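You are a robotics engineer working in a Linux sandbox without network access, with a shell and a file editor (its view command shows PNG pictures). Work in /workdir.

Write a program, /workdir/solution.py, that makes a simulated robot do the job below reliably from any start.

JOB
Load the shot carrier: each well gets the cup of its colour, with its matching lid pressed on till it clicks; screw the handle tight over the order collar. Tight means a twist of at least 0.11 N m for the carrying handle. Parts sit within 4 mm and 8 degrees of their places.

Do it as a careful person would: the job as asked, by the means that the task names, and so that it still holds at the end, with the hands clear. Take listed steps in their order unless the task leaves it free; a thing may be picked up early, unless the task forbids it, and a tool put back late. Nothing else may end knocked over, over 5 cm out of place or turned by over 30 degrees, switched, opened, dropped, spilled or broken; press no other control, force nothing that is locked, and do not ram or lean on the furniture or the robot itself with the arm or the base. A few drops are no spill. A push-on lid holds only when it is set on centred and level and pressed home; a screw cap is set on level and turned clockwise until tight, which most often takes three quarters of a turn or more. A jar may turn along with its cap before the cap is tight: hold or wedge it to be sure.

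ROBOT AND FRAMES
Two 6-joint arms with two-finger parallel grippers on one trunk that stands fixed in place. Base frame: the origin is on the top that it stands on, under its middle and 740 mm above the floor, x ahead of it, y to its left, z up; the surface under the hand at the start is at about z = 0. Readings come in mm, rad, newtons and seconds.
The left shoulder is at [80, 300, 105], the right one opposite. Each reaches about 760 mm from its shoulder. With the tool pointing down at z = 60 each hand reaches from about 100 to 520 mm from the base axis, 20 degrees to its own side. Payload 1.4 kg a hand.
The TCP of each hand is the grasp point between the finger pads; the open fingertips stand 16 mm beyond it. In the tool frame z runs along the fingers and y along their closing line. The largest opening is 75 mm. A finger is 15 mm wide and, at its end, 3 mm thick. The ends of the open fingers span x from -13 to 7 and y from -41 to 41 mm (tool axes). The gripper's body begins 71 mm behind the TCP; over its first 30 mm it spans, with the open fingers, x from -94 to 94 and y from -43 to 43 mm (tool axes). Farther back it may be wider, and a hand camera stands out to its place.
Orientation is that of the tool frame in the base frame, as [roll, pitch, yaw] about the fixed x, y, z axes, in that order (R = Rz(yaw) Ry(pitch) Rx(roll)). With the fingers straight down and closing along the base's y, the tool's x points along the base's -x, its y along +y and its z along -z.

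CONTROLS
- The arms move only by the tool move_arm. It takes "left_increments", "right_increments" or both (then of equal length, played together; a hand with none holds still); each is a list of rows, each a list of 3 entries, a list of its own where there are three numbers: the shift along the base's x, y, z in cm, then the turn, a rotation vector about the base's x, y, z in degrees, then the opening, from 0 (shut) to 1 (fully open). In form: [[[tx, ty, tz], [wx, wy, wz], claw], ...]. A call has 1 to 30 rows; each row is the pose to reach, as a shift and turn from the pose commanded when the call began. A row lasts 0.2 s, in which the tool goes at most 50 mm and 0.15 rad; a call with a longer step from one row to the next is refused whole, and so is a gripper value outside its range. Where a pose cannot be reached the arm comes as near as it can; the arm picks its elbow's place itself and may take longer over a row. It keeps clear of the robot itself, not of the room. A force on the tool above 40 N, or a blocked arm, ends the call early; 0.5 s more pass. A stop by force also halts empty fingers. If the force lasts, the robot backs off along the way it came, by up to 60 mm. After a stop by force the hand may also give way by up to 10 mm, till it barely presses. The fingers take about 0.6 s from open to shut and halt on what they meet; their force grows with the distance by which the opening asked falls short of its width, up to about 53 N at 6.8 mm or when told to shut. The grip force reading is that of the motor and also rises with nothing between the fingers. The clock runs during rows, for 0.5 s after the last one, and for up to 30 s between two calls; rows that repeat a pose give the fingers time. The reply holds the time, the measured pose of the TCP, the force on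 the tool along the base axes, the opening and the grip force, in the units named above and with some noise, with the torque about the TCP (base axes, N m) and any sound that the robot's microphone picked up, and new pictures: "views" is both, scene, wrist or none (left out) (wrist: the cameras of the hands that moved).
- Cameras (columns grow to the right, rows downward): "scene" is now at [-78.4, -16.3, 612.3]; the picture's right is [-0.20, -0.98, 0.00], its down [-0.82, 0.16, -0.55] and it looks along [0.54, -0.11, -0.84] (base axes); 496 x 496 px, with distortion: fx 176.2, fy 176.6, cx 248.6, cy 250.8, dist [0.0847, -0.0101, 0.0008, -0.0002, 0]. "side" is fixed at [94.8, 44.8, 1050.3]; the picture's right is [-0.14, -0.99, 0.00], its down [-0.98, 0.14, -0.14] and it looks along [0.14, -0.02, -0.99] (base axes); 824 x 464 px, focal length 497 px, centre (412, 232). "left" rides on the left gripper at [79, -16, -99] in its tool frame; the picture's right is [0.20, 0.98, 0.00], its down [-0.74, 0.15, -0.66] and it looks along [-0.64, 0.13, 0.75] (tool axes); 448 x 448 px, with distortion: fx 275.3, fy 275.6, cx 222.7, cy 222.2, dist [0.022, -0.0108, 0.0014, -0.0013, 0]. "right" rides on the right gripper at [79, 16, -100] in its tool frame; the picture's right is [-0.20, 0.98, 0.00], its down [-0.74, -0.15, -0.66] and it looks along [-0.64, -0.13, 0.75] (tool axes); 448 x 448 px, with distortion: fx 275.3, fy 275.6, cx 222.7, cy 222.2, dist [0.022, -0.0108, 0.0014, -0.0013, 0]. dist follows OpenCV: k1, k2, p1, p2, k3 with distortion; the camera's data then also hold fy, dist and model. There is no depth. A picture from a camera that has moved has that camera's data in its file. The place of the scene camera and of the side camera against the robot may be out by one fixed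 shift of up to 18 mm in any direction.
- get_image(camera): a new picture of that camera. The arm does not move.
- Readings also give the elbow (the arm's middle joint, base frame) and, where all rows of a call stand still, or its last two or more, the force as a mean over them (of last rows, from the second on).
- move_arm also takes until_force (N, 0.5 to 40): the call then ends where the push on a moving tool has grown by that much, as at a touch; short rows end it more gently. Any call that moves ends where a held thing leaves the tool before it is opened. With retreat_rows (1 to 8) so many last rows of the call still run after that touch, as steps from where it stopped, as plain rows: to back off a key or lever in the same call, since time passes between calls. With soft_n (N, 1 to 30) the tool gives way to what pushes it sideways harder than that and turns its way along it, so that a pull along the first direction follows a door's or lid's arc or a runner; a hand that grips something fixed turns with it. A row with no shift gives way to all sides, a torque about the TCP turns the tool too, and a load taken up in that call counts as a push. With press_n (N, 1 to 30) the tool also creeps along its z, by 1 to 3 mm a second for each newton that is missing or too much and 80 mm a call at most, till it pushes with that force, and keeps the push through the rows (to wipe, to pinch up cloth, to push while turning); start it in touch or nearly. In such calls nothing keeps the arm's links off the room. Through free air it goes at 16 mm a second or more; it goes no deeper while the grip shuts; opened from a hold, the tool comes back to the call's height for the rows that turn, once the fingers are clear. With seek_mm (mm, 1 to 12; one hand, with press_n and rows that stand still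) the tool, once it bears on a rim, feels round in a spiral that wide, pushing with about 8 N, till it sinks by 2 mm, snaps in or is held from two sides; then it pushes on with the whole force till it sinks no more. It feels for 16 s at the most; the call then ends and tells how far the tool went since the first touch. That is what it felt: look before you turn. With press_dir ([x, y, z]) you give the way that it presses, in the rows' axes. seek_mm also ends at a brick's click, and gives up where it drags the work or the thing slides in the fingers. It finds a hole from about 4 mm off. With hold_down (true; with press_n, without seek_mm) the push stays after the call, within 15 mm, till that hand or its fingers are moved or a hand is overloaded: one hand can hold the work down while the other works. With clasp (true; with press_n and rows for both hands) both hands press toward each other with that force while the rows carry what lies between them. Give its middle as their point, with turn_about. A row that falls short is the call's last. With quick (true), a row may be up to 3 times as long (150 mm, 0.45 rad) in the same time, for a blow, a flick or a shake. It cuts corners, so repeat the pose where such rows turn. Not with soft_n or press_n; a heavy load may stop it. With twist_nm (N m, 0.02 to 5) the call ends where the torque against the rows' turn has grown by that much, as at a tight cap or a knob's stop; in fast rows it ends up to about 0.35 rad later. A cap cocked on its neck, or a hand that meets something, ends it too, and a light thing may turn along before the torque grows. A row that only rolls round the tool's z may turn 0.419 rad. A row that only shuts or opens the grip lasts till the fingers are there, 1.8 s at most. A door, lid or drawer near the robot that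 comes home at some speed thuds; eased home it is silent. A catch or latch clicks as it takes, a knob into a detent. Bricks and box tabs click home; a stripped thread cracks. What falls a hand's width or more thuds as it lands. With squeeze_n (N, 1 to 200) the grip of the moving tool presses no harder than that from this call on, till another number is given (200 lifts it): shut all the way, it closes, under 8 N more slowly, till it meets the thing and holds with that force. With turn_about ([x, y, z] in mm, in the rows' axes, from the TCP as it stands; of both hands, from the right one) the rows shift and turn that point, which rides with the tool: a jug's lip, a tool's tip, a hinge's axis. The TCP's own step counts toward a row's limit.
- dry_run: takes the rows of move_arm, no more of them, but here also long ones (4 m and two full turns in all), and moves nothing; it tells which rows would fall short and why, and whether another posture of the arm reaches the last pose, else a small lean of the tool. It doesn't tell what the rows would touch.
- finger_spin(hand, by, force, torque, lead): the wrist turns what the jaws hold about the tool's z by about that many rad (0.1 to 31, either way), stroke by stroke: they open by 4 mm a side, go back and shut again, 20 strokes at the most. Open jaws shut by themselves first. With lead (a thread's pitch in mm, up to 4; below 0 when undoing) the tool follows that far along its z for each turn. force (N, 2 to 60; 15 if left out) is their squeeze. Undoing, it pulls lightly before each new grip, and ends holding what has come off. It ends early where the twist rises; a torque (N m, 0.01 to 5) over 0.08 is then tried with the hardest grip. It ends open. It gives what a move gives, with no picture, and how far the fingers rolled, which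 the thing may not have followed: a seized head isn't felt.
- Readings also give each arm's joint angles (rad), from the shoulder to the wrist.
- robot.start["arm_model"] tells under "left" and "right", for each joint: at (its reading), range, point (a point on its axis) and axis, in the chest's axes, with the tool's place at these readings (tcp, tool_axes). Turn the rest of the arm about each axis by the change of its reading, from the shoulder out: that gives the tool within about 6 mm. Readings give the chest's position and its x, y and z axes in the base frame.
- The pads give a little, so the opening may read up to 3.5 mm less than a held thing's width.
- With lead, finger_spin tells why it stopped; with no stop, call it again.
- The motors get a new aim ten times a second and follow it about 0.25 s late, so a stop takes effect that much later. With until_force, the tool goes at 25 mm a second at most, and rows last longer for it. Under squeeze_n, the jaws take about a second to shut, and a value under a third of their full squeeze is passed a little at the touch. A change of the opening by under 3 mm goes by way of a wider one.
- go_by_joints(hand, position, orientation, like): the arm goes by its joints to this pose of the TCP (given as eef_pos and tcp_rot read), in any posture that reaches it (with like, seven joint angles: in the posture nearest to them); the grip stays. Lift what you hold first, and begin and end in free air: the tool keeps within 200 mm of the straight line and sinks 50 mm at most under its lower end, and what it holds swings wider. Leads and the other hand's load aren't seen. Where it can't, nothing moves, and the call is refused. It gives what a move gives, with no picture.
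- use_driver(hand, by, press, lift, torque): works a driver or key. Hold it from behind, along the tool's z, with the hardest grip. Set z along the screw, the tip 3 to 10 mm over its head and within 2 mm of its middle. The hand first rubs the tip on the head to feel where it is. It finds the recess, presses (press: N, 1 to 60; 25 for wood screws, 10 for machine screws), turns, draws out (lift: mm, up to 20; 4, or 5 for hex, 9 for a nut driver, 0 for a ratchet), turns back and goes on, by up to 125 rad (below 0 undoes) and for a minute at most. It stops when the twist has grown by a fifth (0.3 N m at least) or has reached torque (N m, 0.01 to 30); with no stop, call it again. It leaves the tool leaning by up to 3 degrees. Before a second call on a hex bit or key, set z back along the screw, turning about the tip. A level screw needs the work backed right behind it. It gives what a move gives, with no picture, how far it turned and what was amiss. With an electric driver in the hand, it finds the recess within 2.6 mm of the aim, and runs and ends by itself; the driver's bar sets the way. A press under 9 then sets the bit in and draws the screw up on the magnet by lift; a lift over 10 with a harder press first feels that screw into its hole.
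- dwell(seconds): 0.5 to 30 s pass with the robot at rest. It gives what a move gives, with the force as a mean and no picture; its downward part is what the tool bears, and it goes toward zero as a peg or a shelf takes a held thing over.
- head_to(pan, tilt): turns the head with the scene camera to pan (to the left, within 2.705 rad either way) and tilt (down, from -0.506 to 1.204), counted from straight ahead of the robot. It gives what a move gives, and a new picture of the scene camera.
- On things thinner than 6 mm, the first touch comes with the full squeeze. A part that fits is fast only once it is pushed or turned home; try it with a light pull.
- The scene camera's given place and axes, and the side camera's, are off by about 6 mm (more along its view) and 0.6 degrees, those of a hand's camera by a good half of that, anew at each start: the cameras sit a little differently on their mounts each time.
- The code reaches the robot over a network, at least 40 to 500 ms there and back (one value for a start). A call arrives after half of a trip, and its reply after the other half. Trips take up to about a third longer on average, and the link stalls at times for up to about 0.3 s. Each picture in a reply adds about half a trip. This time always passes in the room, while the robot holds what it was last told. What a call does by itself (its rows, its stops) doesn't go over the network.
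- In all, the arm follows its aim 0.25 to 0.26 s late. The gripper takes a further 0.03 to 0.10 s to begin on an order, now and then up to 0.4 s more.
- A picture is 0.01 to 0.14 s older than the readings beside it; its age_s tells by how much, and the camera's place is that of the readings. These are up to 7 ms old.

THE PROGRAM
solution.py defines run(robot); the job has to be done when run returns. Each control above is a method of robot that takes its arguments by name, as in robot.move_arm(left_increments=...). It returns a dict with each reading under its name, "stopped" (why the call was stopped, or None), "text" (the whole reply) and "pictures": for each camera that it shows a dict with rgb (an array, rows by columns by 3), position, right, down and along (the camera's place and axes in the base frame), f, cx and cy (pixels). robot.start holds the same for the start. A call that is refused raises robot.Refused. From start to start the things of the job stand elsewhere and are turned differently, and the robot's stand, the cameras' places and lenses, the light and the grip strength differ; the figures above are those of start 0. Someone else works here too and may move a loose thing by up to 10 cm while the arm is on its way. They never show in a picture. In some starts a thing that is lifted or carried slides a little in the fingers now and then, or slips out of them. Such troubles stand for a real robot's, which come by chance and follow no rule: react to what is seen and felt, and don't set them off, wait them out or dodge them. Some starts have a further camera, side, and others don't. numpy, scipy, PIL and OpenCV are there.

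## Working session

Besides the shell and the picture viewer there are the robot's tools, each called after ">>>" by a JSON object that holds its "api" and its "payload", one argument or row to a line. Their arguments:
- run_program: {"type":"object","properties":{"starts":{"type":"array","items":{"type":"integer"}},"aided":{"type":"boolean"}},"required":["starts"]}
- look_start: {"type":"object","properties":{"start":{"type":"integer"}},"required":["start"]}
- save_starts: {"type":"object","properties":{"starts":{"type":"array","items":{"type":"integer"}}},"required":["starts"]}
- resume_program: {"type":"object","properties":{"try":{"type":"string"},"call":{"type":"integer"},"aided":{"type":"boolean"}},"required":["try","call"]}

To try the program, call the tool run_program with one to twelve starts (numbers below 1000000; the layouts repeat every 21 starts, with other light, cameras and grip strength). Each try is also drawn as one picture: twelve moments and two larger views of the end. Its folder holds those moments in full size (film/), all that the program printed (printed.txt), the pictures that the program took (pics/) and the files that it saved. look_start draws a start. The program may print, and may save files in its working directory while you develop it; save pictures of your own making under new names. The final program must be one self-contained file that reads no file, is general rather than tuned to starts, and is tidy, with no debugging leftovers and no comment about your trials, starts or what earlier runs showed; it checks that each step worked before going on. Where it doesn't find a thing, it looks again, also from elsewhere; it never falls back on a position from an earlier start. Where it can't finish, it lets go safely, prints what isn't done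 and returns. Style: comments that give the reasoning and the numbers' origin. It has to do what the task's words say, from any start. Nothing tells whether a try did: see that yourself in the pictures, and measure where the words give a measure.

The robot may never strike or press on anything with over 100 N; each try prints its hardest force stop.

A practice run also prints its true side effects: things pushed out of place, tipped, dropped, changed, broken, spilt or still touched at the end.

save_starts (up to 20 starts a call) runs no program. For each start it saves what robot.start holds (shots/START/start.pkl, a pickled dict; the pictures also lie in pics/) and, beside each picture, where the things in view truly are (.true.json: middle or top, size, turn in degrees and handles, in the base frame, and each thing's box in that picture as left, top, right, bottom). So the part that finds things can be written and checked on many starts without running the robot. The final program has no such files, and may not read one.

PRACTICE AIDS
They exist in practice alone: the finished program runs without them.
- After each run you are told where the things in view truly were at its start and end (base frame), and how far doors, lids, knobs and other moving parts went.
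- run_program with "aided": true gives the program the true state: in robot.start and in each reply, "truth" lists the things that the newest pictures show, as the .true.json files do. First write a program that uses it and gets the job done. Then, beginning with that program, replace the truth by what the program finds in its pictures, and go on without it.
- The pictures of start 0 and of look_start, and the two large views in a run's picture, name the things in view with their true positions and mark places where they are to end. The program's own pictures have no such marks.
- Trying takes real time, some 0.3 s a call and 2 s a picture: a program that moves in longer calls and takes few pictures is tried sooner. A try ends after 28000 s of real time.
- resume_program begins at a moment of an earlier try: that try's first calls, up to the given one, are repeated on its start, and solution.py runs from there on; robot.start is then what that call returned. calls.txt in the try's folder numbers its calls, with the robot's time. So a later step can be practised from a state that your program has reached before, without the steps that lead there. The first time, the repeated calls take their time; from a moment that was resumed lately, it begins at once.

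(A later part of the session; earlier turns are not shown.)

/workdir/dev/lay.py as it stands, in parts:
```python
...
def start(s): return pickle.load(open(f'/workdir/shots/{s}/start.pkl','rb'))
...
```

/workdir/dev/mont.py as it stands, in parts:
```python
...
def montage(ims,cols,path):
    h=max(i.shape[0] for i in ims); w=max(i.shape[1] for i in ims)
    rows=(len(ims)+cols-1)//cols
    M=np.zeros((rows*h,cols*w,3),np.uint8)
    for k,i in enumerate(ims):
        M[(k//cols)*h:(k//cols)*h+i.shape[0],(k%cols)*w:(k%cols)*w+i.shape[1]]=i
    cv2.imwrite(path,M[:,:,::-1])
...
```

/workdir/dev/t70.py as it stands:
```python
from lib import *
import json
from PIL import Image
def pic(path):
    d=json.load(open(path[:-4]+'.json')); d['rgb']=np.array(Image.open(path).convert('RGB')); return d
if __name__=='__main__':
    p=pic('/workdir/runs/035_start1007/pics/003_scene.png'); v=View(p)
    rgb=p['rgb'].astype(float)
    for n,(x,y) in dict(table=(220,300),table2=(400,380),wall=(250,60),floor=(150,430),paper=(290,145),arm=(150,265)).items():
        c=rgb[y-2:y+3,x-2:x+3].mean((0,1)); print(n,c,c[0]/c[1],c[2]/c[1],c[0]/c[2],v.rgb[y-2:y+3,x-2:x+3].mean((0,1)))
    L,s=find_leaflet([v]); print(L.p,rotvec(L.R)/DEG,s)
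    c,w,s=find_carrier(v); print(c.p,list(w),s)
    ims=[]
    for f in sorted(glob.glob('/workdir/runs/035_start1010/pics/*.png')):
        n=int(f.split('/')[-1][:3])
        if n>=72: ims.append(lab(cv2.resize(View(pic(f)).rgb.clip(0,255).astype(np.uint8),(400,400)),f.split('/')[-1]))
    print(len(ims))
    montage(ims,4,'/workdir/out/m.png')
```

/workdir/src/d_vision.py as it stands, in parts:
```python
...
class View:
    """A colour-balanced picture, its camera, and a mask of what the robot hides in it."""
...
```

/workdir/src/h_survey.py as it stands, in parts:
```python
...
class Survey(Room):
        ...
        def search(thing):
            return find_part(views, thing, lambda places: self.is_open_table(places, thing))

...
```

View /workdir/out/m.png

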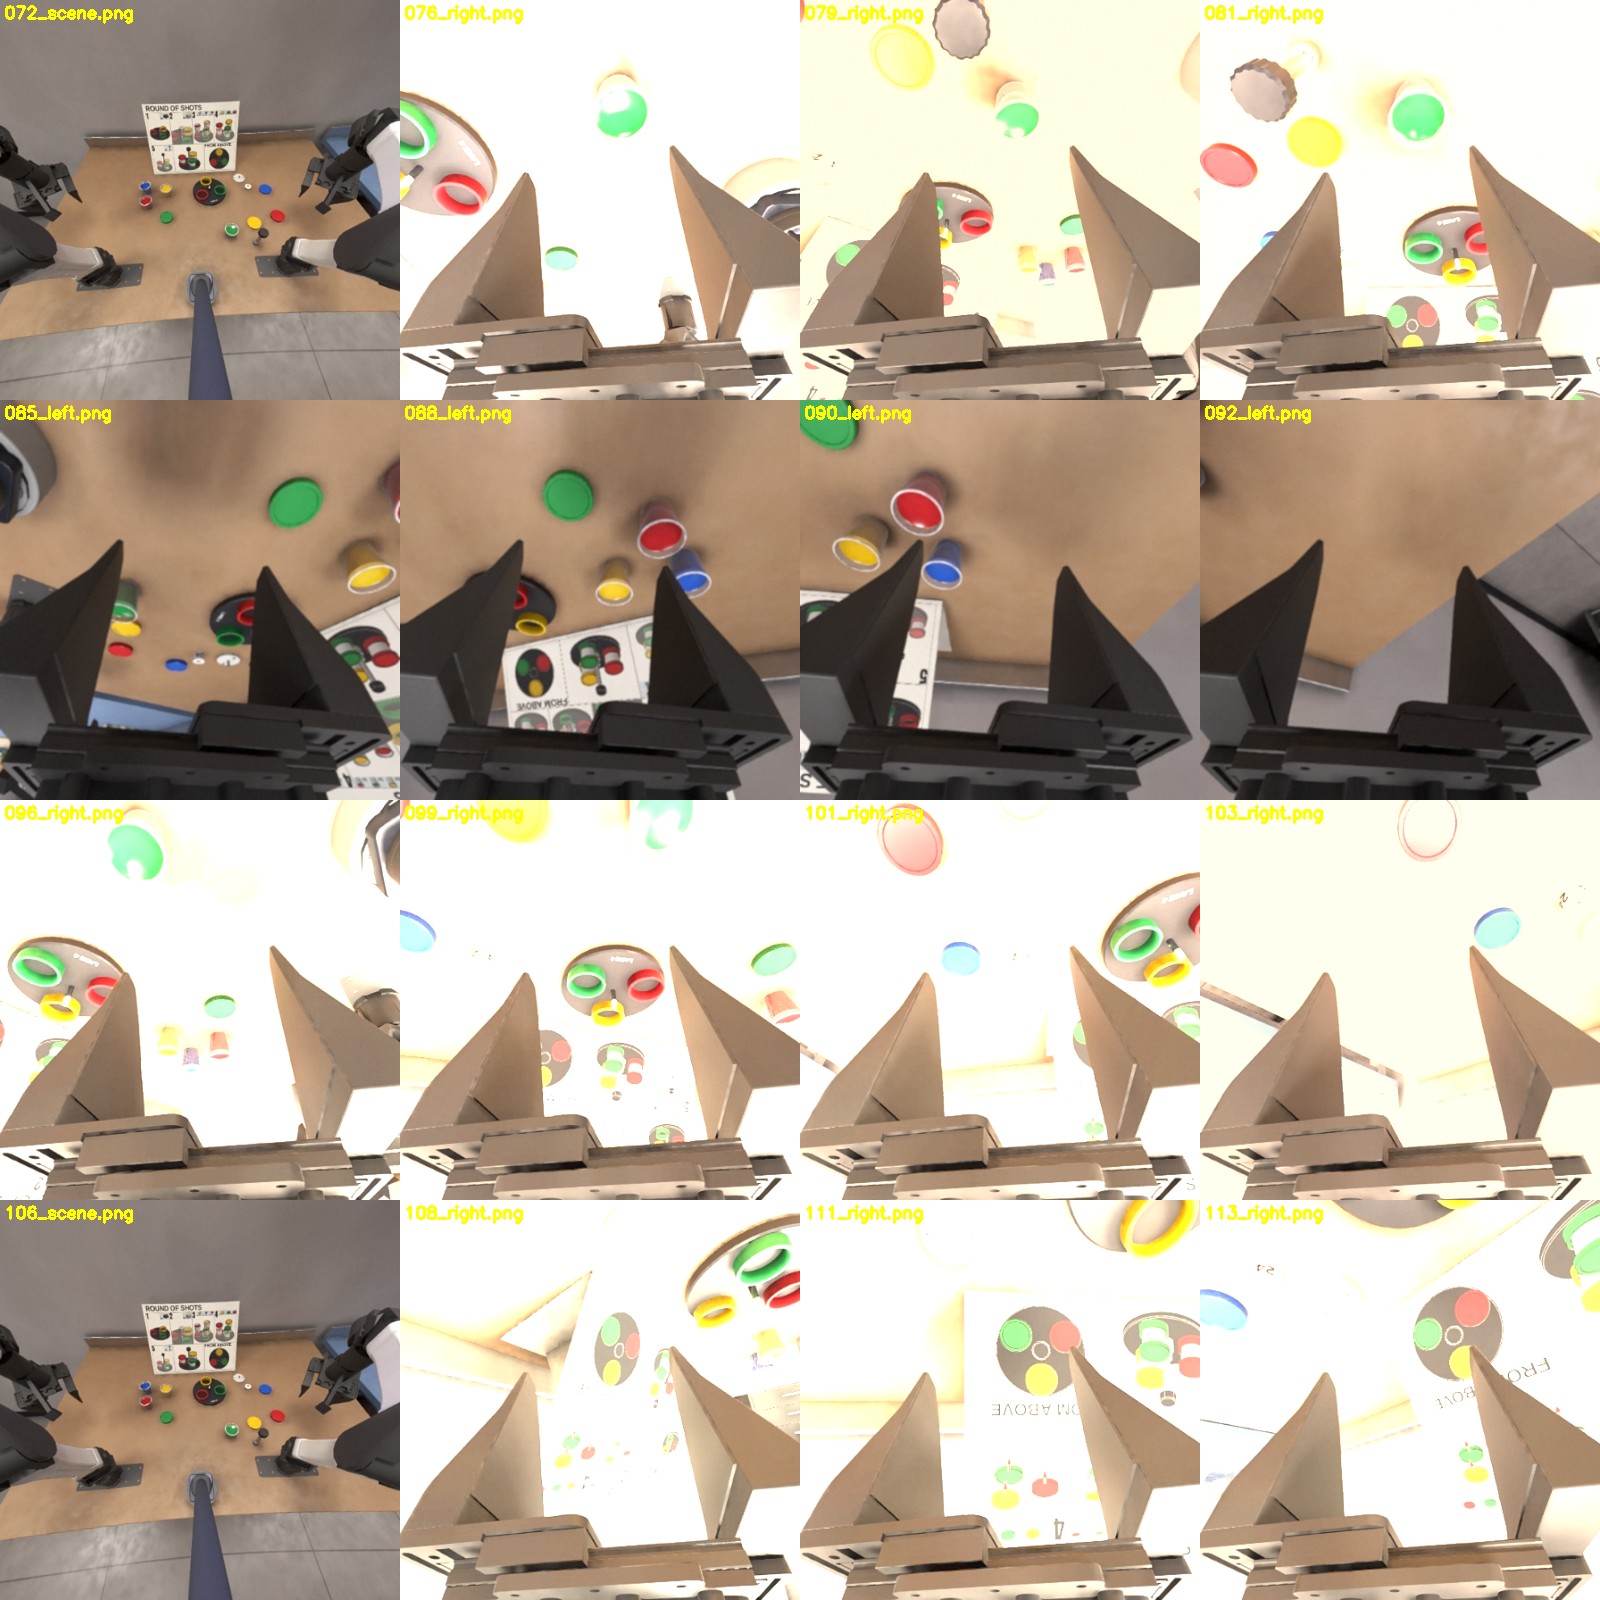

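```bash
cd /workdir/dev; cat > /tmp/a.py <<'EOF'
from t70 import *
ims=[]
for f in ['000_right','076_right','096_right','111_right']:
    p=pic(f'/workdir/runs/035_start1010/pics/{f}.png'); ims.append(lab(p['rgb'],f)); print(p['rgb'][20:60,100:140].mean((0,1)),View(p).rgb[20:60,100:140].mean((0,1)))
montage(ims,2,'/workdir/out/m.png')
EOF
PYTHONPATH=. python3 /tmp/a.py
```

```text
Traceback (most recent call last):
  File "/tmp/a.py", line 1, in <module>
    from t70 import *
  File "/workdir/dev/t70.py", line 1, in <module>
    from lib import *
  File "/workdir/dev/lib.py", line 3, in <module>
    exec(compile(_src,'src','exec'))
    ~~~~^^^^^^^^^^^^^^^^^^^^^^^^^^^^
  File "src", line 15, in <module>
    return lab(im[::-1,::-1].copy(),text)
    ^^^^^^
ModuleNotFoundError: No module named 'cv2'
```

View /workdir/out/m.png

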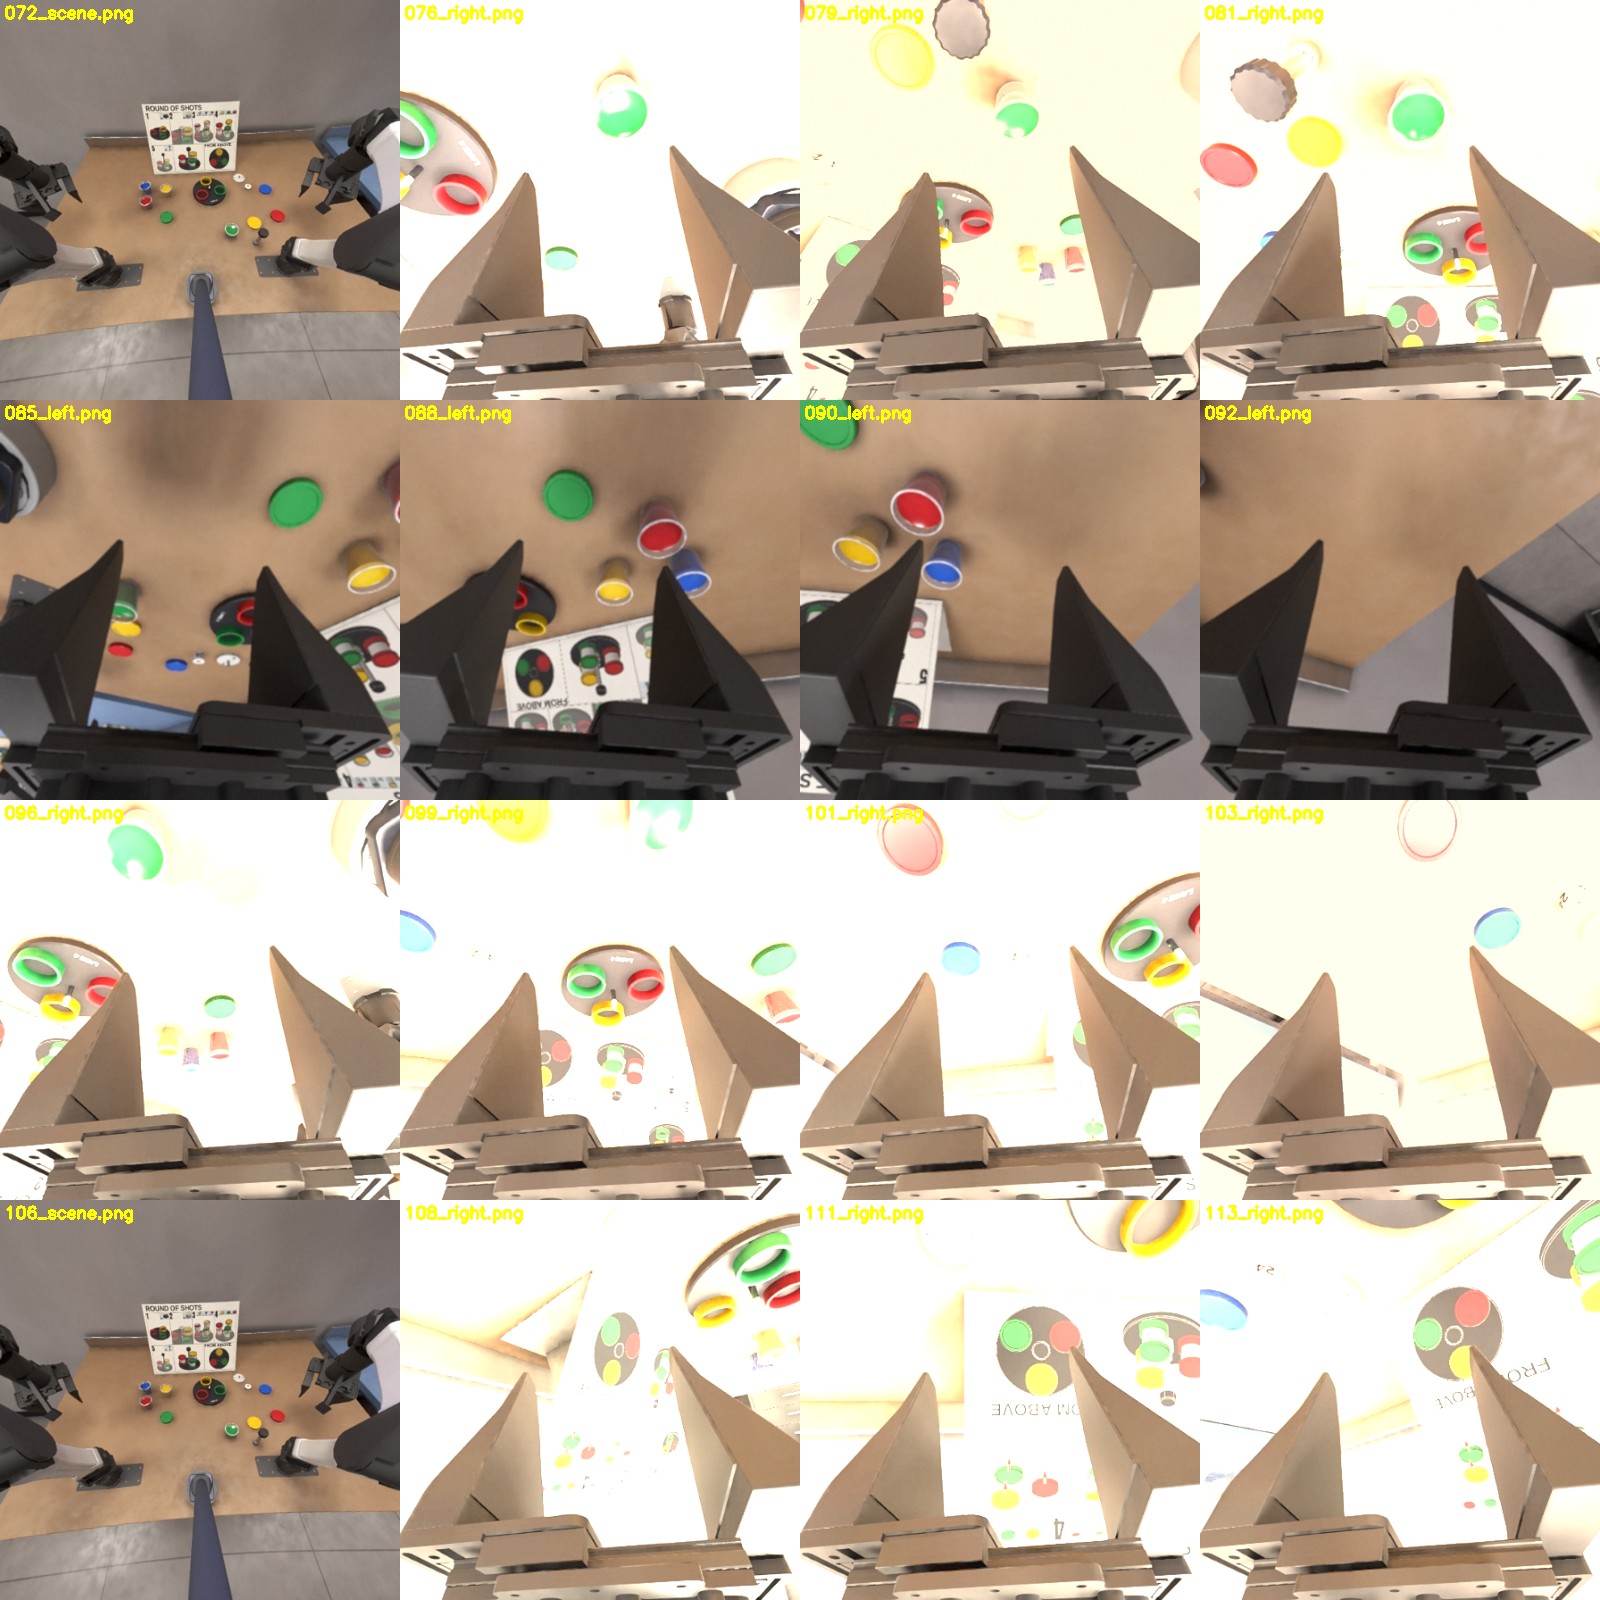

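```bash
cd /workdir/dev; cp /tmp/a.py t71.py; sed -i 's#out/m.png#out/m2.png#' t71.py; python3 t71.py
```

```text
[254.64 254.62 254.65] [305.57 288.44 252.45]
[254.6  254.62 254.62] [322.74 315.56 289.92]
[219.22 253.81 234.86] [268.43 301.66 247.79]
[254.61 254.56 251.02] [297.6  290.65 253.23]
```

View /workdir/out/m2.png

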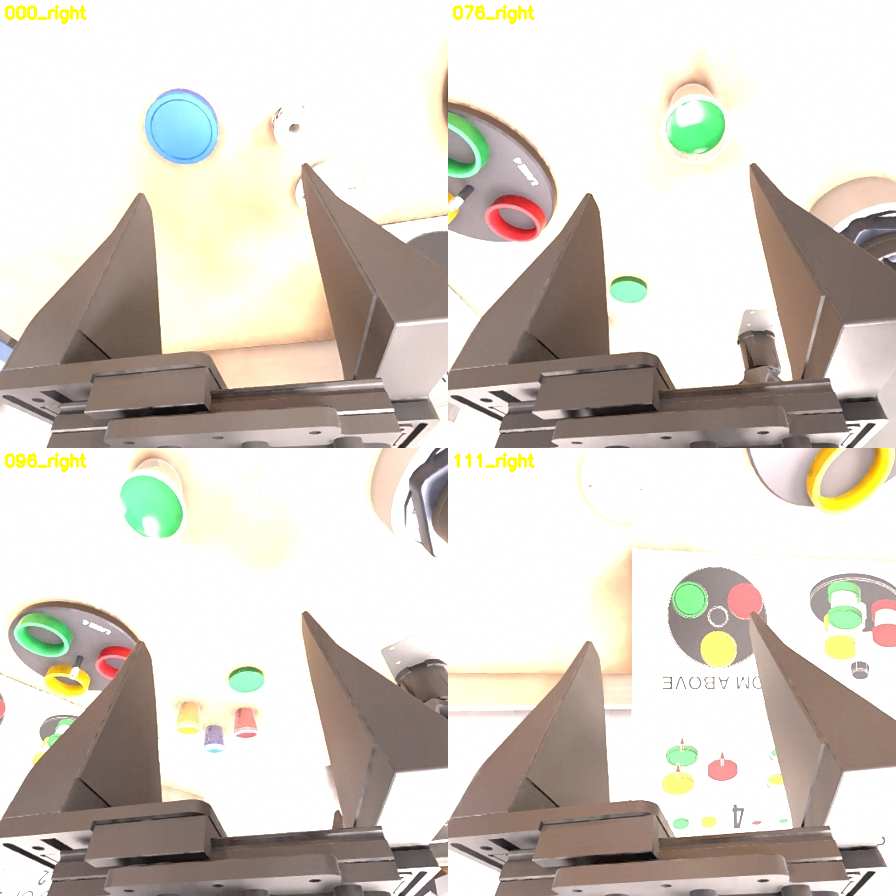

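```bash
cd /workdir/dev; cat > t72.py <<'EOF'
from t70 import *
import re,os
def starts():
    d={}
    for f in glob.glob('/workdir/runs/*/pics/000_scene.png')+glob.glob('/workdir/shots/*/pics/000_scene.png'):
        m=re.search(r'start(\d+)/pics|shots/(\d+)/',f)
        if m: d.setdefault(int(m.group(1) or m.group(2)),os.path.dirname(f))
    return dict(sorted(d.items()))
if __name__=='__main__':
    rows=[]
    for s,d in starts().items():
        for c in ('left','right','scene'):
            f=f'{d}/000_{c}.png'
            if not os.path.exists(f): continue
            rgb=pic(f)['rgb'].astype(float)
            if c=='scene': t=np.median(rgb[300:340,190:310].reshape(-1,3),0)
            else: t=np.median(rgb[:150].reshape(-1,3),0)
            rows.append((s,c,*t,rgb.mean(),(rgb.max(-1)>=253).mean()))
    for cams in (('left','right'),('scene',)):
        R=[r for r in rows if r[1] in cams]; A=np.array([r[2:] for r in R]); print(cams,len(R))
        print(np.percentile(A,[0,1,5,25,50,75,95,99,100],axis=0))
        for i in list(np.argsort(A[:,3])[:5])+list(np.argsort(A[:,3])[-10:]): print(R[i][:2],A[i])
EOF
python3 t72.py; ls /workdir/shots/0 /workdir/shots/0/pics; df -h /workdir | tail -1
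```

```text
('left', 'right') 220
[[ 97.    76.    60.    58.29   0.  ]
 [110.38  89.57  76.    71.86   0.  ]
 [124.    98.95  81.95  78.84   0.  ]
 [143.   115.    92.    87.67   0.  ]
 [157.   125.   101.    95.63   0.  ]
 [167.5  136.   111.   102.46   0.  ]
 [197.05 153.05 127.   115.62   0.02]
 [217.29 173.43 142.43 128.05   0.04]
 [255.   255.   255.   209.58   0.65]]
(148, 'left') [97.   76.   60.   58.29  0.  ]
(85, 'left') [103.    89.    81.    69.65   0.  ]
(1011, 'left') [121.   100.    82.    71.49   0.  ]
(139, 'left') [128.   96.   76.   73.4   0. ]
(1007, 'right') [125.    97.    76.    74.49   0.  ]
(56, 'right') [181.   146.   127.   118.01   0.  ]
(7, 'right') [204.   153.   119.   119.43   0.04]
(25, 'left') [205.   160.   124.   121.31   0.  ]
(19, 'right') [198.   162.   143.   123.6    0.02]
(45, 'left') [206.   160.   129.   123.68   0.01]
(56, 'left') [204.   164.   137.   126.39   0.01]
(1004, 'left') [204.   171.   140.   126.74   0.02]
(190, 'left') [225.   177.   147.   128.36   0.  ]
(1008, 'left') [219.   174.   139.   133.2    0.03]
(1010, 'right') [255.   255.   255.   209.58   0.65]
('scene',) 110
[[120.    96.    75.    83.43   0.  ]
 [130.9  109.09  84.45  92.06   0.  ]
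 [147.45 118.    92.8   95.62   0.  ]
 [166.   136.   108.25 110.96   0.  ]
 [177.   143.   118.   118.18   0.  ]
 [190.75 154.75 126.75 128.03   0.01]
 [217.2  173.55 147.   148.56   0.04]
 [231.   184.91 158.73 152.8    0.08]
 [233.   187.   160.   154.46   0.09]]
(10, 'scene') [120.    96.    75.    83.43   0.  ]
(169, 'scene') [143.   110.    90.    91.87   0.  ]
(153, 'scene') [155.   119.    90.    93.92   0.  ]
(64, 'scene') [156.   121.    95.5   94.63   0.  ]
(157, 'scene') [147.  113.   89.   94.8   0. ]
(135, 'scene') [179.   141.   119.   141.57   0.09]
(1005, 'scene') [203.   170.   149.   141.61   0.01]
(109, 'scene') [215.   163.   130.   142.66   0.04]
(7, 'scene') [222.   169.   132.   148.33   0.04]
(36, 'scene') [193.   173.   149.   148.74   0.03]
(1004, 'scene') [219.   185.   160.   150.14   0.02]
(1008, 'scene') [231.   182.   146.   151.27   0.05]
(19, 'scene') [209.   172.   147.   152.66   0.04]
(56, 'scene') [225.   184.   159.   152.81   0.04]
(45, 'scene') [231.   174.   133.   154.46   0.09]
/workdir/shots/0:
pics
start.pkl

/workdir/shots/0/pics:
000_left.json
000_left.png
000_left.true.json
000_right.json
000_right.png
000_right.true.json
000_scene.json
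000_scene.png
000_scene.true.json
000_side.json
000_side.png
000_side.true.json
/dev/vda        252G   15G   67G  18% /
```

>>> {"api": "save_starts", "payload": {
  "starts": [2000,2001,2002,2003,2004,2005,2006,2007,2008,2009,2010,2011,2012,2013,2014,2015,2016,2017,2018,2019]
}}

```text
shots/2000: start.pkl, pics/000_scene.true.json, pics/000_right.true.json, pics/000_left.true.json, pics/000_side.true.json
shots/2001: start.pkl, pics/000_scene.true.json, pics/000_right.true.json, pics/000_left.true.json, pics/000_side.true.json
shots/2002: start.pkl, pics/000_scene.true.json, pics/000_right.true.json, pics/000_left.true.json, pics/000_side.true.json
shots/2003: start.pkl, pics/000_scene.true.json, pics/000_right.true.json, pics/000_left.true.json, pics/000_side.true.json
shots/2004: start.pkl, pics/000_scene.true.json, pics/000_right.true.json, pics/000_left.true.json, pics/000_side.true.json
shots/2005: start.pkl, pics/000_scene.true.json, pics/000_right.true.json, pics/000_left.true.json, pics/000_side.true.json
shots/2006: start.pkl, pics/000_scene.true.json, pics/000_right.true.json, pics/000_left.true.json, pics/000_side.true.json
shots/2007: start.pkl, pics/000_scene.true.json, pics/000_right.true.json, pics/000_left.true.json, pics/000_side.true.json
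shots/2008: start.pkl, pics/000_scene.true.json, pics/000_right.true.json, pics/000_left.true.json, pics/000_side.true.json
shots/2009: start.pkl, pics/000_scene.true.json, pics/000_right.true.json, pics/000_left.true.json, pics/000_side.true.json
shots/2010: start.pkl, pics/000_scene.true.json, pics/000_right.true.json, pics/000_left.true.json, pics/000_side.true.json
shots/2011: start.pkl, pics/000_scene.true.json, pics/000_right.true.json, pics/000_left.true.json, pics/000_side.true.json
shots/2012: start.pkl, pics/000_scene.true.json, pics/000_right.true.json, pics/000_left.true.json, pics/000_side.true.json
shots/2013: start.pkl, pics/000_scene.true.json, pics/000_right.true.json, pics/000_left.true.json, pics/000_side.true.json
shots/2014: start.pkl, pics/000_scene.true.json, pics/000_right.true.json, pics/000_left.true.json, pics/000_side.true.json
shots/2015: start.pkl, pics/000_scene.true.json, pics/000_right.true.json, pics/000_left.true.json, pics/000_side.true.json
shots/2016: start.pkl, pics/000_scene.true.json, pics/000_right.true.json, pics/000_left.true.json, pics/000_side.true.json
shots/2017: start.pkl, pics/000_scene.true.json, pics/000_right.true.json, pics/000_left.true.json, pics/000_side.true.json
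shots/2018: start.pkl, pics/000_scene.true.json, pics/000_right.true.json, pics/000_left.true.json, pics/000_side.true.json
shots/2019: start.pkl, pics/000_scene.true.json, pics/000_right.true.json, pics/000_left.true.json, pics/000_side.true.json
```

>>> {"api": "save_starts", "payload": {
  "starts": [1010,1007,1031,1052,1073,1094,2020,2021,2022,2023,2024,2025,2026,2027,2028,2029,2030,2031,2032,2033]
}}

```text
shots/1010: start.pkl, pics/000_scene.true.json, pics/000_right.true.json, pics/000_left.true.json, pics/000_side.true.json
shots/1007: start.pkl, pics/000_scene.true.json, pics/000_right.true.json, pics/000_left.true.json, pics/000_side.true.json
shots/1031: start.pkl, pics/000_scene.true.json, pics/000_right.true.json, pics/000_left.true.json, pics/000_side.true.json
shots/1052: start.pkl, pics/000_scene.true.json, pics/000_right.true.json, pics/000_left.true.json, pics/000_side.true.json
shots/1073: start.pkl, pics/000_scene.true.json, pics/000_right.true.json, pics/000_left.true.json, pics/000_side.true.json
shots/1094: start.pkl, pics/000_scene.true.json, pics/000_right.true.json, pics/000_left.true.json, pics/000_side.true.json
shots/2020: start.pkl, pics/000_scene.true.json, pics/000_right.true.json, pics/000_left.true.json, pics/000_side.true.json
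shots/2021: start.pkl, pics/000_scene.true.json, pics/000_right.true.json, pics/000_left.true.json, pics/000_side.true.json
shots/2022: start.pkl, pics/000_scene.true.json, pics/000_right.true.json, pics/000_left.true.json, pics/000_side.true.json
shots/2023: start.pkl, pics/000_scene.true.json, pics/000_right.true.json, pics/000_left.true.json, pics/000_side.true.json
shots/2024: start.pkl, pics/000_scene.true.json, pics/000_right.true.json, pics/000_left.true.json, pics/000_side.true.json
shots/2025: start.pkl, pics/000_scene.true.json, pics/000_right.true.json, pics/000_left.true.json, pics/000_side.true.json
shots/2026: start.pkl, pics/000_scene.true.json, pics/000_right.true.json, pics/000_left.true.json, pics/000_side.true.json
shots/2027: start.pkl, pics/000_scene.true.json, pics/000_right.true.json, pics/000_left.true.json, pics/000_side.true.json
shots/2028: start.pkl, pics/000_scene.true.json, pics/000_right.true.json, pics/000_left.true.json, pics/000_side.true.json
shots/2029: start.pkl, pics/000_scene.true.json, pics/000_right.true.json, pics/000_left.true.json, pics/000_side.true.json
shots/2030: start.pkl, pics/000_scene.true.json, pics/000_right.true.json, pics/000_left.true.json, pics/000_side.true.json
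shots/2031: start.pkl, pics/000_scene.true.json, pics/000_right.true.json, pics/000_left.true.json, pics/000_side.true.json
shots/2032: start.pkl, pics/000_scene.true.json, pics/000_right.true.json, pics/000_left.true.json, pics/000_side.true.json
shots/2033: start.pkl, pics/000_scene.true.json, pics/000_right.true.json, pics/000_left.true.json, pics/000_side.true.json
```

>>> {"api": "save_starts", "payload": {
  "starts": [2034,2035,2036,2037,2038,2039,2040,2041,2042,2043,2044,2045,2046,2047,2048,2049,2050,2051,2052,2053]
}}

```text
shots/2034: start.pkl, pics/000_scene.true.json, pics/000_right.true.json, pics/000_left.true.json, pics/000_side.true.json
shots/2035: start.pkl, pics/000_scene.true.json, pics/000_right.true.json, pics/000_left.true.json, pics/000_side.true.json
shots/2036: start.pkl, pics/000_scene.true.json, pics/000_right.true.json, pics/000_left.true.json, pics/000_side.true.json
shots/2037: start.pkl, pics/000_scene.true.json, pics/000_right.true.json, pics/000_left.true.json, pics/000_side.true.json
shots/2038: start.pkl, pics/000_scene.true.json, pics/000_right.true.json, pics/000_left.true.json, pics/000_side.true.json
shots/2039: start.pkl, pics/000_scene.true.json, pics/000_right.true.json, pics/000_left.true.json, pics/000_side.true.json
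shots/2040: start.pkl, pics/000_scene.true.json, pics/000_right.true.json, pics/000_left.true.json, pics/000_side.true.json
shots/2041: start.pkl, pics/000_scene.true.json, pics/000_right.true.json, pics/000_left.true.json, pics/000_side.true.json
shots/2042: start.pkl, pics/000_scene.true.json, pics/000_right.true.json, pics/000_left.true.json, pics/000_side.true.json
shots/2043: start.pkl, pics/000_scene.true.json, pics/000_right.true.json, pics/000_left.true.json, pics/000_side.true.json
shots/2044: start.pkl, pics/000_scene.true.json, pics/000_right.true.json, pics/000_left.true.json, pics/000_side.true.json
shots/2045: start.pkl, pics/000_scene.true.json, pics/000_right.true.json, pics/000_left.true.json, pics/000_side.true.json
shots/2046: start.pkl, pics/000_scene.true.json, pics/000_right.true.json, pics/000_left.true.json, pics/000_side.true.json
shots/2047: start.pkl, pics/000_scene.true.json, pics/000_right.true.json, pics/000_left.true.json, pics/000_side.true.json
shots/2048: start.pkl, pics/000_scene.true.json, pics/000_right.true.json, pics/000_left.true.json, pics/000_side.true.json
shots/2049: start.pkl, pics/000_scene.true.json, pics/000_right.true.json, pics/000_left.true.json, pics/000_side.true.json
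shots/2050: start.pkl, pics/000_scene.true.json, pics/000_right.true.json, pics/000_left.true.json, pics/000_side.true.json
shots/2051: start.pkl, pics/000_scene.true.json, pics/000_right.true.json, pics/000_left.true.json, pics/000_side.true.json
shots/2052: start.pkl, pics/000_scene.true.json, pics/000_right.true.json, pics/000_left.true.json, pics/000_side.true.json
shots/2053: start.pkl, pics/000_scene.true.json, pics/000_right.true.json, pics/000_left.true.json, pics/000_side.true.json
```

>>> {"api": "save_starts", "payload": {
  "starts": [2054,2055,2056,2057,2058,2059,2060,2061,2062,2063,2064,2065,2066,2067,2068,2069,2070,2071,2072,2073]
}}

```text
shots/2054: start.pkl, pics/000_scene.true.json, pics/000_right.true.json, pics/000_left.true.json, pics/000_side.true.json
shots/2055: start.pkl, pics/000_scene.true.json, pics/000_right.true.json, pics/000_left.true.json, pics/000_side.true.json
shots/2056: start.pkl, pics/000_scene.true.json, pics/000_right.true.json, pics/000_left.true.json, pics/000_side.true.json
shots/2057: start.pkl, pics/000_scene.true.json, pics/000_right.true.json, pics/000_left.true.json, pics/000_side.true.json
shots/2058: start.pkl, pics/000_scene.true.json, pics/000_right.true.json, pics/000_left.true.json, pics/000_side.true.json
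shots/2059: start.pkl, pics/000_scene.true.json, pics/000_right.true.json, pics/000_left.true.json, pics/000_side.true.json
shots/2060: start.pkl, pics/000_scene.true.json, pics/000_right.true.json, pics/000_left.true.json, pics/000_side.true.json
shots/2061: start.pkl, pics/000_scene.true.json, pics/000_right.true.json, pics/000_left.true.json, pics/000_side.true.json
shots/2062: start.pkl, pics/000_scene.true.json, pics/000_right.true.json, pics/000_left.true.json, pics/000_side.true.json
shots/2063: start.pkl, pics/000_scene.true.json, pics/000_right.true.json, pics/000_left.true.json, pics/000_side.true.json
shots/2064: start.pkl, pics/000_scene.true.json, pics/000_right.true.json, pics/000_left.true.json, pics/000_side.true.json
shots/2065: start.pkl, pics/000_scene.true.json, pics/000_right.true.json, pics/000_left.true.json, pics/000_side.true.json
shots/2066: start.pkl, pics/000_scene.true.json, pics/000_right.true.json, pics/000_left.true.json, pics/000_side.true.json
shots/2067: start.pkl, pics/000_scene.true.json, pics/000_right.true.json, pics/000_left.true.json, pics/000_side.true.json
shots/2068: start.pkl, pics/000_scene.true.json, pics/000_right.true.json, pics/000_left.true.json, pics/000_side.true.json
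shots/2069: start.pkl, pics/000_scene.true.json, pics/000_right.true.json, pics/000_left.true.json, pics/000_side.true.json
shots/2070: start.pkl, pics/000_scene.true.json, pics/000_right.true.json, pics/000_left.true.json, pics/000_side.true.json
shots/2071: start.pkl, pics/000_scene.true.json, pics/000_right.true.json, pics/000_left.true.json, pics/000_side.true.json
shots/2072: start.pkl, pics/000_scene.true.json, pics/000_right.true.json, pics/000_left.true.json, pics/000_side.true.json
shots/2073: start.pkl, pics/000_scene.true.json, pics/000_right.true.json, pics/000_left.true.json, pics/000_side.true.json
```

>>> {"api": "save_starts", "payload": {
  "starts": [2074,2075,2076,2077,2078,2079,2080,2081,2082,2083,2084,2085,2086,2087,2088,2089,2090,2091,2092,2093]
}}

```text
shots/2074: start.pkl, pics/000_scene.true.json, pics/000_right.true.json, pics/000_left.true.json, pics/000_side.true.json
shots/2075: start.pkl, pics/000_scene.true.json, pics/000_right.true.json, pics/000_left.true.json, pics/000_side.true.json
shots/2076: start.pkl, pics/000_scene.true.json, pics/000_right.true.json, pics/000_left.true.json, pics/000_side.true.json
shots/2077: start.pkl, pics/000_scene.true.json, pics/000_right.true.json, pics/000_left.true.json, pics/000_side.true.json
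shots/2078: start.pkl, pics/000_scene.true.json, pics/000_right.true.json, pics/000_left.true.json, pics/000_side.true.json
shots/2079: start.pkl, pics/000_scene.true.json, pics/000_right.true.json, pics/000_left.true.json, pics/000_side.true.json
shots/2080: start.pkl, pics/000_scene.true.json, pics/000_right.true.json, pics/000_left.true.json, pics/000_side.true.json
shots/2081: start.pkl, pics/000_scene.true.json, pics/000_right.true.json, pics/000_left.true.json, pics/000_side.true.json
shots/2082: start.pkl, pics/000_scene.true.json, pics/000_right.true.json, pics/000_left.true.json, pics/000_side.true.json
shots/2083: start.pkl, pics/000_scene.true.json, pics/000_right.true.json, pics/000_left.true.json, pics/000_side.true.json
shots/2084: start.pkl, pics/000_scene.true.json, pics/000_right.true.json, pics/000_left.true.json, pics/000_side.true.json
shots/2085: start.pkl, pics/000_scene.true.json, pics/000_right.true.json, pics/000_left.true.json, pics/000_side.true.json
shots/2086: start.pkl, pics/000_scene.true.json, pics/000_right.true.json, pics/000_left.true.json, pics/000_side.true.json
shots/2087: start.pkl, pics/000_scene.true.json, pics/000_right.true.json, pics/000_left.true.json, pics/000_side.true.json
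shots/2088: start.pkl, pics/000_scene.true.json, pics/000_right.true.json, pics/000_left.true.json, pics/000_side.true.json
shots/2089: start.pkl, pics/000_scene.true.json, pics/000_right.true.json, pics/000_left.true.json, pics/000_side.true.json
shots/2090: start.pkl, pics/000_scene.true.json, pics/000_right.true.json, pics/000_left.true.json, pics/000_side.true.json
shots/2091: start.pkl, pics/000_scene.true.json, pics/000_right.true.json, pics/000_left.true.json, pics/000_side.true.json
shots/2092: start.pkl, pics/000_scene.true.json, pics/000_right.true.json, pics/000_left.true.json, pics/000_side.true.json
shots/2093: start.pkl, pics/000_scene.true.json, pics/000_right.true.json, pics/000_left.true.json, pics/000_side.true.json
```

>>> {"api": "save_starts", "payload": {
  "starts": [2094,2095,2096,2097,2098,2099,2100,2101,2102,2103,2104,2105,2106,2107,2108,2109,2110,2111,2112,2113]
}}

```text
shots/2094: start.pkl, pics/000_scene.true.json, pics/000_right.true.json, pics/000_left.true.json, pics/000_side.true.json
shots/2095: start.pkl, pics/000_scene.true.json, pics/000_right.true.json, pics/000_left.true.json, pics/000_side.true.json
shots/2096: start.pkl, pics/000_scene.true.json, pics/000_right.true.json, pics/000_left.true.json, pics/000_side.true.json
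shots/2097: start.pkl, pics/000_scene.true.json, pics/000_right.true.json, pics/000_left.true.json, pics/000_side.true.json
shots/2098: start.pkl, pics/000_scene.true.json, pics/000_right.true.json, pics/000_left.true.json, pics/000_side.true.json
shots/2099: start.pkl, pics/000_scene.true.json, pics/000_right.true.json, pics/000_left.true.json, pics/000_side.true.json
shots/2100: start.pkl, pics/000_scene.true.json, pics/000_right.true.json, pics/000_left.true.json, pics/000_side.true.json
shots/2101: start.pkl, pics/000_scene.true.json, pics/000_right.true.json, pics/000_left.true.json, pics/000_side.true.json
shots/2102: start.pkl, pics/000_scene.true.json, pics/000_right.true.json, pics/000_left.true.json, pics/000_side.true.json
shots/2103: start.pkl, pics/000_scene.true.json, pics/000_right.true.json, pics/000_left.true.json, pics/000_side.true.json
shots/2104: start.pkl, pics/000_scene.true.json, pics/000_right.true.json, pics/000_left.true.json, pics/000_side.true.json
shots/2105: start.pkl, pics/000_scene.true.json, pics/000_right.true.json, pics/000_left.true.json, pics/000_side.true.json
shots/2106: start.pkl, pics/000_scene.true.json, pics/000_right.true.json, pics/000_left.true.json, pics/000_side.true.json
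shots/2107: start.pkl, pics/000_scene.true.json, pics/000_right.true.json, pics/000_left.true.json, pics/000_side.true.json
shots/2108: start.pkl, pics/000_scene.true.json, pics/000_right.true.json, pics/000_left.true.json, pics/000_side.true.json
shots/2109: start.pkl, pics/000_scene.true.json, pics/000_right.true.json, pics/000_left.true.json, pics/000_side.true.json
shots/2110: start.pkl, pics/000_scene.true.json, pics/000_right.true.json, pics/000_left.true.json, pics/000_side.true.json
shots/2111: start.pkl, pics/000_scene.true.json, pics/000_right.true.json, pics/000_left.true.json, pics/000_side.true.json
shots/2112: start.pkl, pics/000_scene.true.json, pics/000_right.true.json, pics/000_left.true.json, pics/000_side.true.json
shots/2113: start.pkl, pics/000_scene.true.json, pics/000_right.true.json, pics/000_left.true.json, pics/000_side.true.json
```

>>> {"api": "save_starts", "payload": {
  "starts": [2114,2115,2116,2117,2118,2119,2120,2121,2122,2123,2124,2125,2126,2127,2128,2129,2130,2131,2132,2133]
}}

```text
shots/2114: start.pkl, pics/000_scene.true.json, pics/000_right.true.json, pics/000_left.true.json, pics/000_side.true.json
shots/2115: start.pkl, pics/000_scene.true.json, pics/000_right.true.json, pics/000_left.true.json, pics/000_side.true.json
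shots/2116: start.pkl, pics/000_scene.true.json, pics/000_right.true.json, pics/000_left.true.json, pics/000_side.true.json
shots/2117: start.pkl, pics/000_scene.true.json, pics/000_right.true.json, pics/000_left.true.json, pics/000_side.true.json
shots/2118: start.pkl, pics/000_scene.true.json, pics/000_right.true.json, pics/000_left.true.json, pics/000_side.true.json
shots/2119: start.pkl, pics/000_scene.true.json, pics/000_right.true.json, pics/000_left.true.json, pics/000_side.true.json
shots/2120: start.pkl, pics/000_scene.true.json, pics/000_right.true.json, pics/000_left.true.json, pics/000_side.true.json
shots/2121: start.pkl, pics/000_scene.true.json, pics/000_right.true.json, pics/000_left.true.json, pics/000_side.true.json
shots/2122: start.pkl, pics/000_scene.true.json, pics/000_right.true.json, pics/000_left.true.json, pics/000_side.true.json
shots/2123: start.pkl, pics/000_scene.true.json, pics/000_right.true.json, pics/000_left.true.json, pics/000_side.true.json
shots/2124: start.pkl, pics/000_scene.true.json, pics/000_right.true.json, pics/000_left.true.json, pics/000_side.true.json
shots/2125: start.pkl, pics/000_scene.true.json, pics/000_right.true.json, pics/000_left.true.json, pics/000_side.true.json
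shots/2126: start.pkl, pics/000_scene.true.json, pics/000_right.true.json, pics/000_left.true.json, pics/000_side.true.json
shots/2127: start.pkl, pics/000_scene.true.json, pics/000_right.true.json, pics/000_left.true.json, pics/000_side.true.json
shots/2128: start.pkl, pics/000_scene.true.json, pics/000_right.true.json, pics/000_left.true.json, pics/000_side.true.json
shots/2129: start.pkl, pics/000_scene.true.json, pics/000_right.true.json, pics/000_left.true.json, pics/000_side.true.json
shots/2130: start.pkl, pics/000_scene.true.json, pics/000_right.true.json, pics/000_left.true.json, pics/000_side.true.json
shots/2131: start.pkl, pics/000_scene.true.json, pics/000_right.true.json, pics/000_left.true.json, pics/000_side.true.json
shots/2132: start.pkl, pics/000_scene.true.json, pics/000_right.true.json, pics/000_left.true.json, pics/000_side.true.json
shots/2133: start.pkl, pics/000_scene.true.json, pics/000_right.true.json, pics/000_left.true.json, pics/000_side.true.json
```

>>> {"api": "save_starts", "payload": {
  "starts": [2134,2135,2136,2137,2138,2139,2140,2141,2142,2143,2144,2145,2146,2147,2148,2149,2150,2151,2152,2153]
}}

```text
shots/2134: start.pkl, pics/000_scene.true.json, pics/000_right.true.json, pics/000_left.true.json, pics/000_side.true.json
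shots/2135: start.pkl, pics/000_scene.true.json, pics/000_right.true.json, pics/000_left.true.json, pics/000_side.true.json
shots/2136: start.pkl, pics/000_scene.true.json, pics/000_right.true.json, pics/000_left.true.json, pics/000_side.true.json
shots/2137: start.pkl, pics/000_scene.true.json, pics/000_right.true.json, pics/000_left.true.json, pics/000_side.true.json
shots/2138: start.pkl, pics/000_scene.true.json, pics/000_right.true.json, pics/000_left.true.json, pics/000_side.true.json
shots/2139: start.pkl, pics/000_scene.true.json, pics/000_right.true.json, pics/000_left.true.json, pics/000_side.true.json
shots/2140: start.pkl, pics/000_scene.true.json, pics/000_right.true.json, pics/000_left.true.json, pics/000_side.true.json
shots/2141: start.pkl, pics/000_scene.true.json, pics/000_right.true.json, pics/000_left.true.json, pics/000_side.true.json
shots/2142: start.pkl, pics/000_scene.true.json, pics/000_right.true.json, pics/000_left.true.json, pics/000_side.true.json
shots/2143: start.pkl, pics/000_scene.true.json, pics/000_right.true.json, pics/000_left.true.json, pics/000_side.true.json
shots/2144: start.pkl, pics/000_scene.true.json, pics/000_right.true.json, pics/000_left.true.json, pics/000_side.true.json
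shots/2145: start.pkl, pics/000_scene.true.json, pics/000_right.true.json, pics/000_left.true.json, pics/000_side.true.json
shots/2146: start.pkl, pics/000_scene.true.json, pics/000_right.true.json, pics/000_left.true.json, pics/000_side.true.json
shots/2147: start.pkl, pics/000_scene.true.json, pics/000_right.true.json, pics/000_left.true.json, pics/000_side.true.json
shots/2148: start.pkl, pics/000_scene.true.json, pics/000_right.true.json, pics/000_left.true.json, pics/000_side.true.json
shots/2149: start.pkl, pics/000_scene.true.json, pics/000_right.true.json, pics/000_left.true.json, pics/000_side.true.json
shots/2150: start.pkl, pics/000_scene.true.json, pics/000_right.true.json, pics/000_left.true.json, pics/000_side.true.json
shots/2151: start.pkl, pics/000_scene.true.json, pics/000_right.true.json, pics/000_left.true.json, pics/000_side.true.json
shots/2152: start.pkl, pics/000_scene.true.json, pics/000_right.true.json, pics/000_left.true.json, pics/000_side.true.json
shots/2153: start.pkl, pics/000_scene.true.json, pics/000_right.true.json, pics/000_left.true.json, pics/000_side.true.json
```

```bash
cd /workdir/dev; python3 t72.py
```

```text
('left', 'right') 536
[[ 97.    70.    56.    57.23   0.  ]
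 [112.35  91.35  75.35  71.     0.  ]
 [125.   100.    81.    78.09   0.  ]
 [144.   115.    92.    87.31   0.  ]
 [158.   125.   101.    95.4    0.  ]
 [170.   137.   112.   103.66   0.  ]
 [197.   157.25 128.25 118.72   0.02]
 [217.95 170.65 139.65 126.62   0.05]
 [255.   255.   255.   209.58   0.65]]
(2002, 'right') [100.    70.    56.    57.23   0.  ]
(148, 'left') [97.   76.   60.   58.29  0.  ]
(2035, 'left') [107.    82.    63.    62.11   0.  ]
(85, 'left') [103.    89.    81.    69.65   0.  ]
(2035, 'right') [118.    96.    78.    70.67   0.  ]
(2061, 'right') [201.   164.   133.   125.54   0.05]
(2086, 'right') [214.   159.   127.   125.7    0.04]
(2077, 'left') [210.   170.   132.   125.96   0.03]
(56, 'left') [204.   164.   137.   126.39   0.01]
(1004, 'left') [204.   171.   140.   126.74   0.02]
(190, 'left') [225.   177.   147.   128.36   0.  ]
(2146, 'right') [226.   172.   131.   130.97   0.06]
(1008, 'left') [219.   174.   139.   133.2    0.03]
(2110, 'right') [242.   199.   154.   150.71   0.11]
(1010, 'right') [255.   255.   255.   209.58   0.65]
('scene',) 268
[[120.    96.    75.    83.43   0.  ]
 [136.7  109.67  87.34  93.43   0.  ]
 [150.   119.    95.67 100.11   0.  ]
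 [165.   135.75 108.   111.4    0.  ]
 [177.5  144.   118.   118.86   0.  ]
 [194.   157.25 130.   130.72   0.01]
 [217.65 177.32 149.   147.35   0.03]
 [231.   187.66 161.65 153.44   0.05]
 [233.   203.   171.   156.26   0.09]]
(10, 'scene') [120.    96.    75.    83.43   0.  ]
(169, 'scene') [143.   110.    90.    91.87   0.  ]
(2101, 'scene') [150.   119.    97.    92.44   0.  ]
(153, 'scene') [155.   119.    90.    93.92   0.  ]
(64, 'scene') [156.   121.    95.5   94.63   0.  ]
(2076, 'scene') [222.   177.5  148.   149.93   0.03]
(1004, 'scene') [219.   185.   160.   150.14   0.02]
(1008, 'scene') [231.   182.   146.   151.27   0.05]
(2081, 'scene') [202.   168.   138.   151.43   0.03]
(19, 'scene') [209.   172.   147.   152.66   0.04]
(56, 'scene') [225.   184.   159.   152.81   0.04]
(2132, 'scene') [212.   182.   150.   152.95   0.05]
(45, 'scene') [231.   174.   133.   154.46   0.09]
(2134, 'scene') [220.   203.   169.   156.25   0.03]
(2009, 'scene') [222.   190.   171.   156.26   0.05]
```

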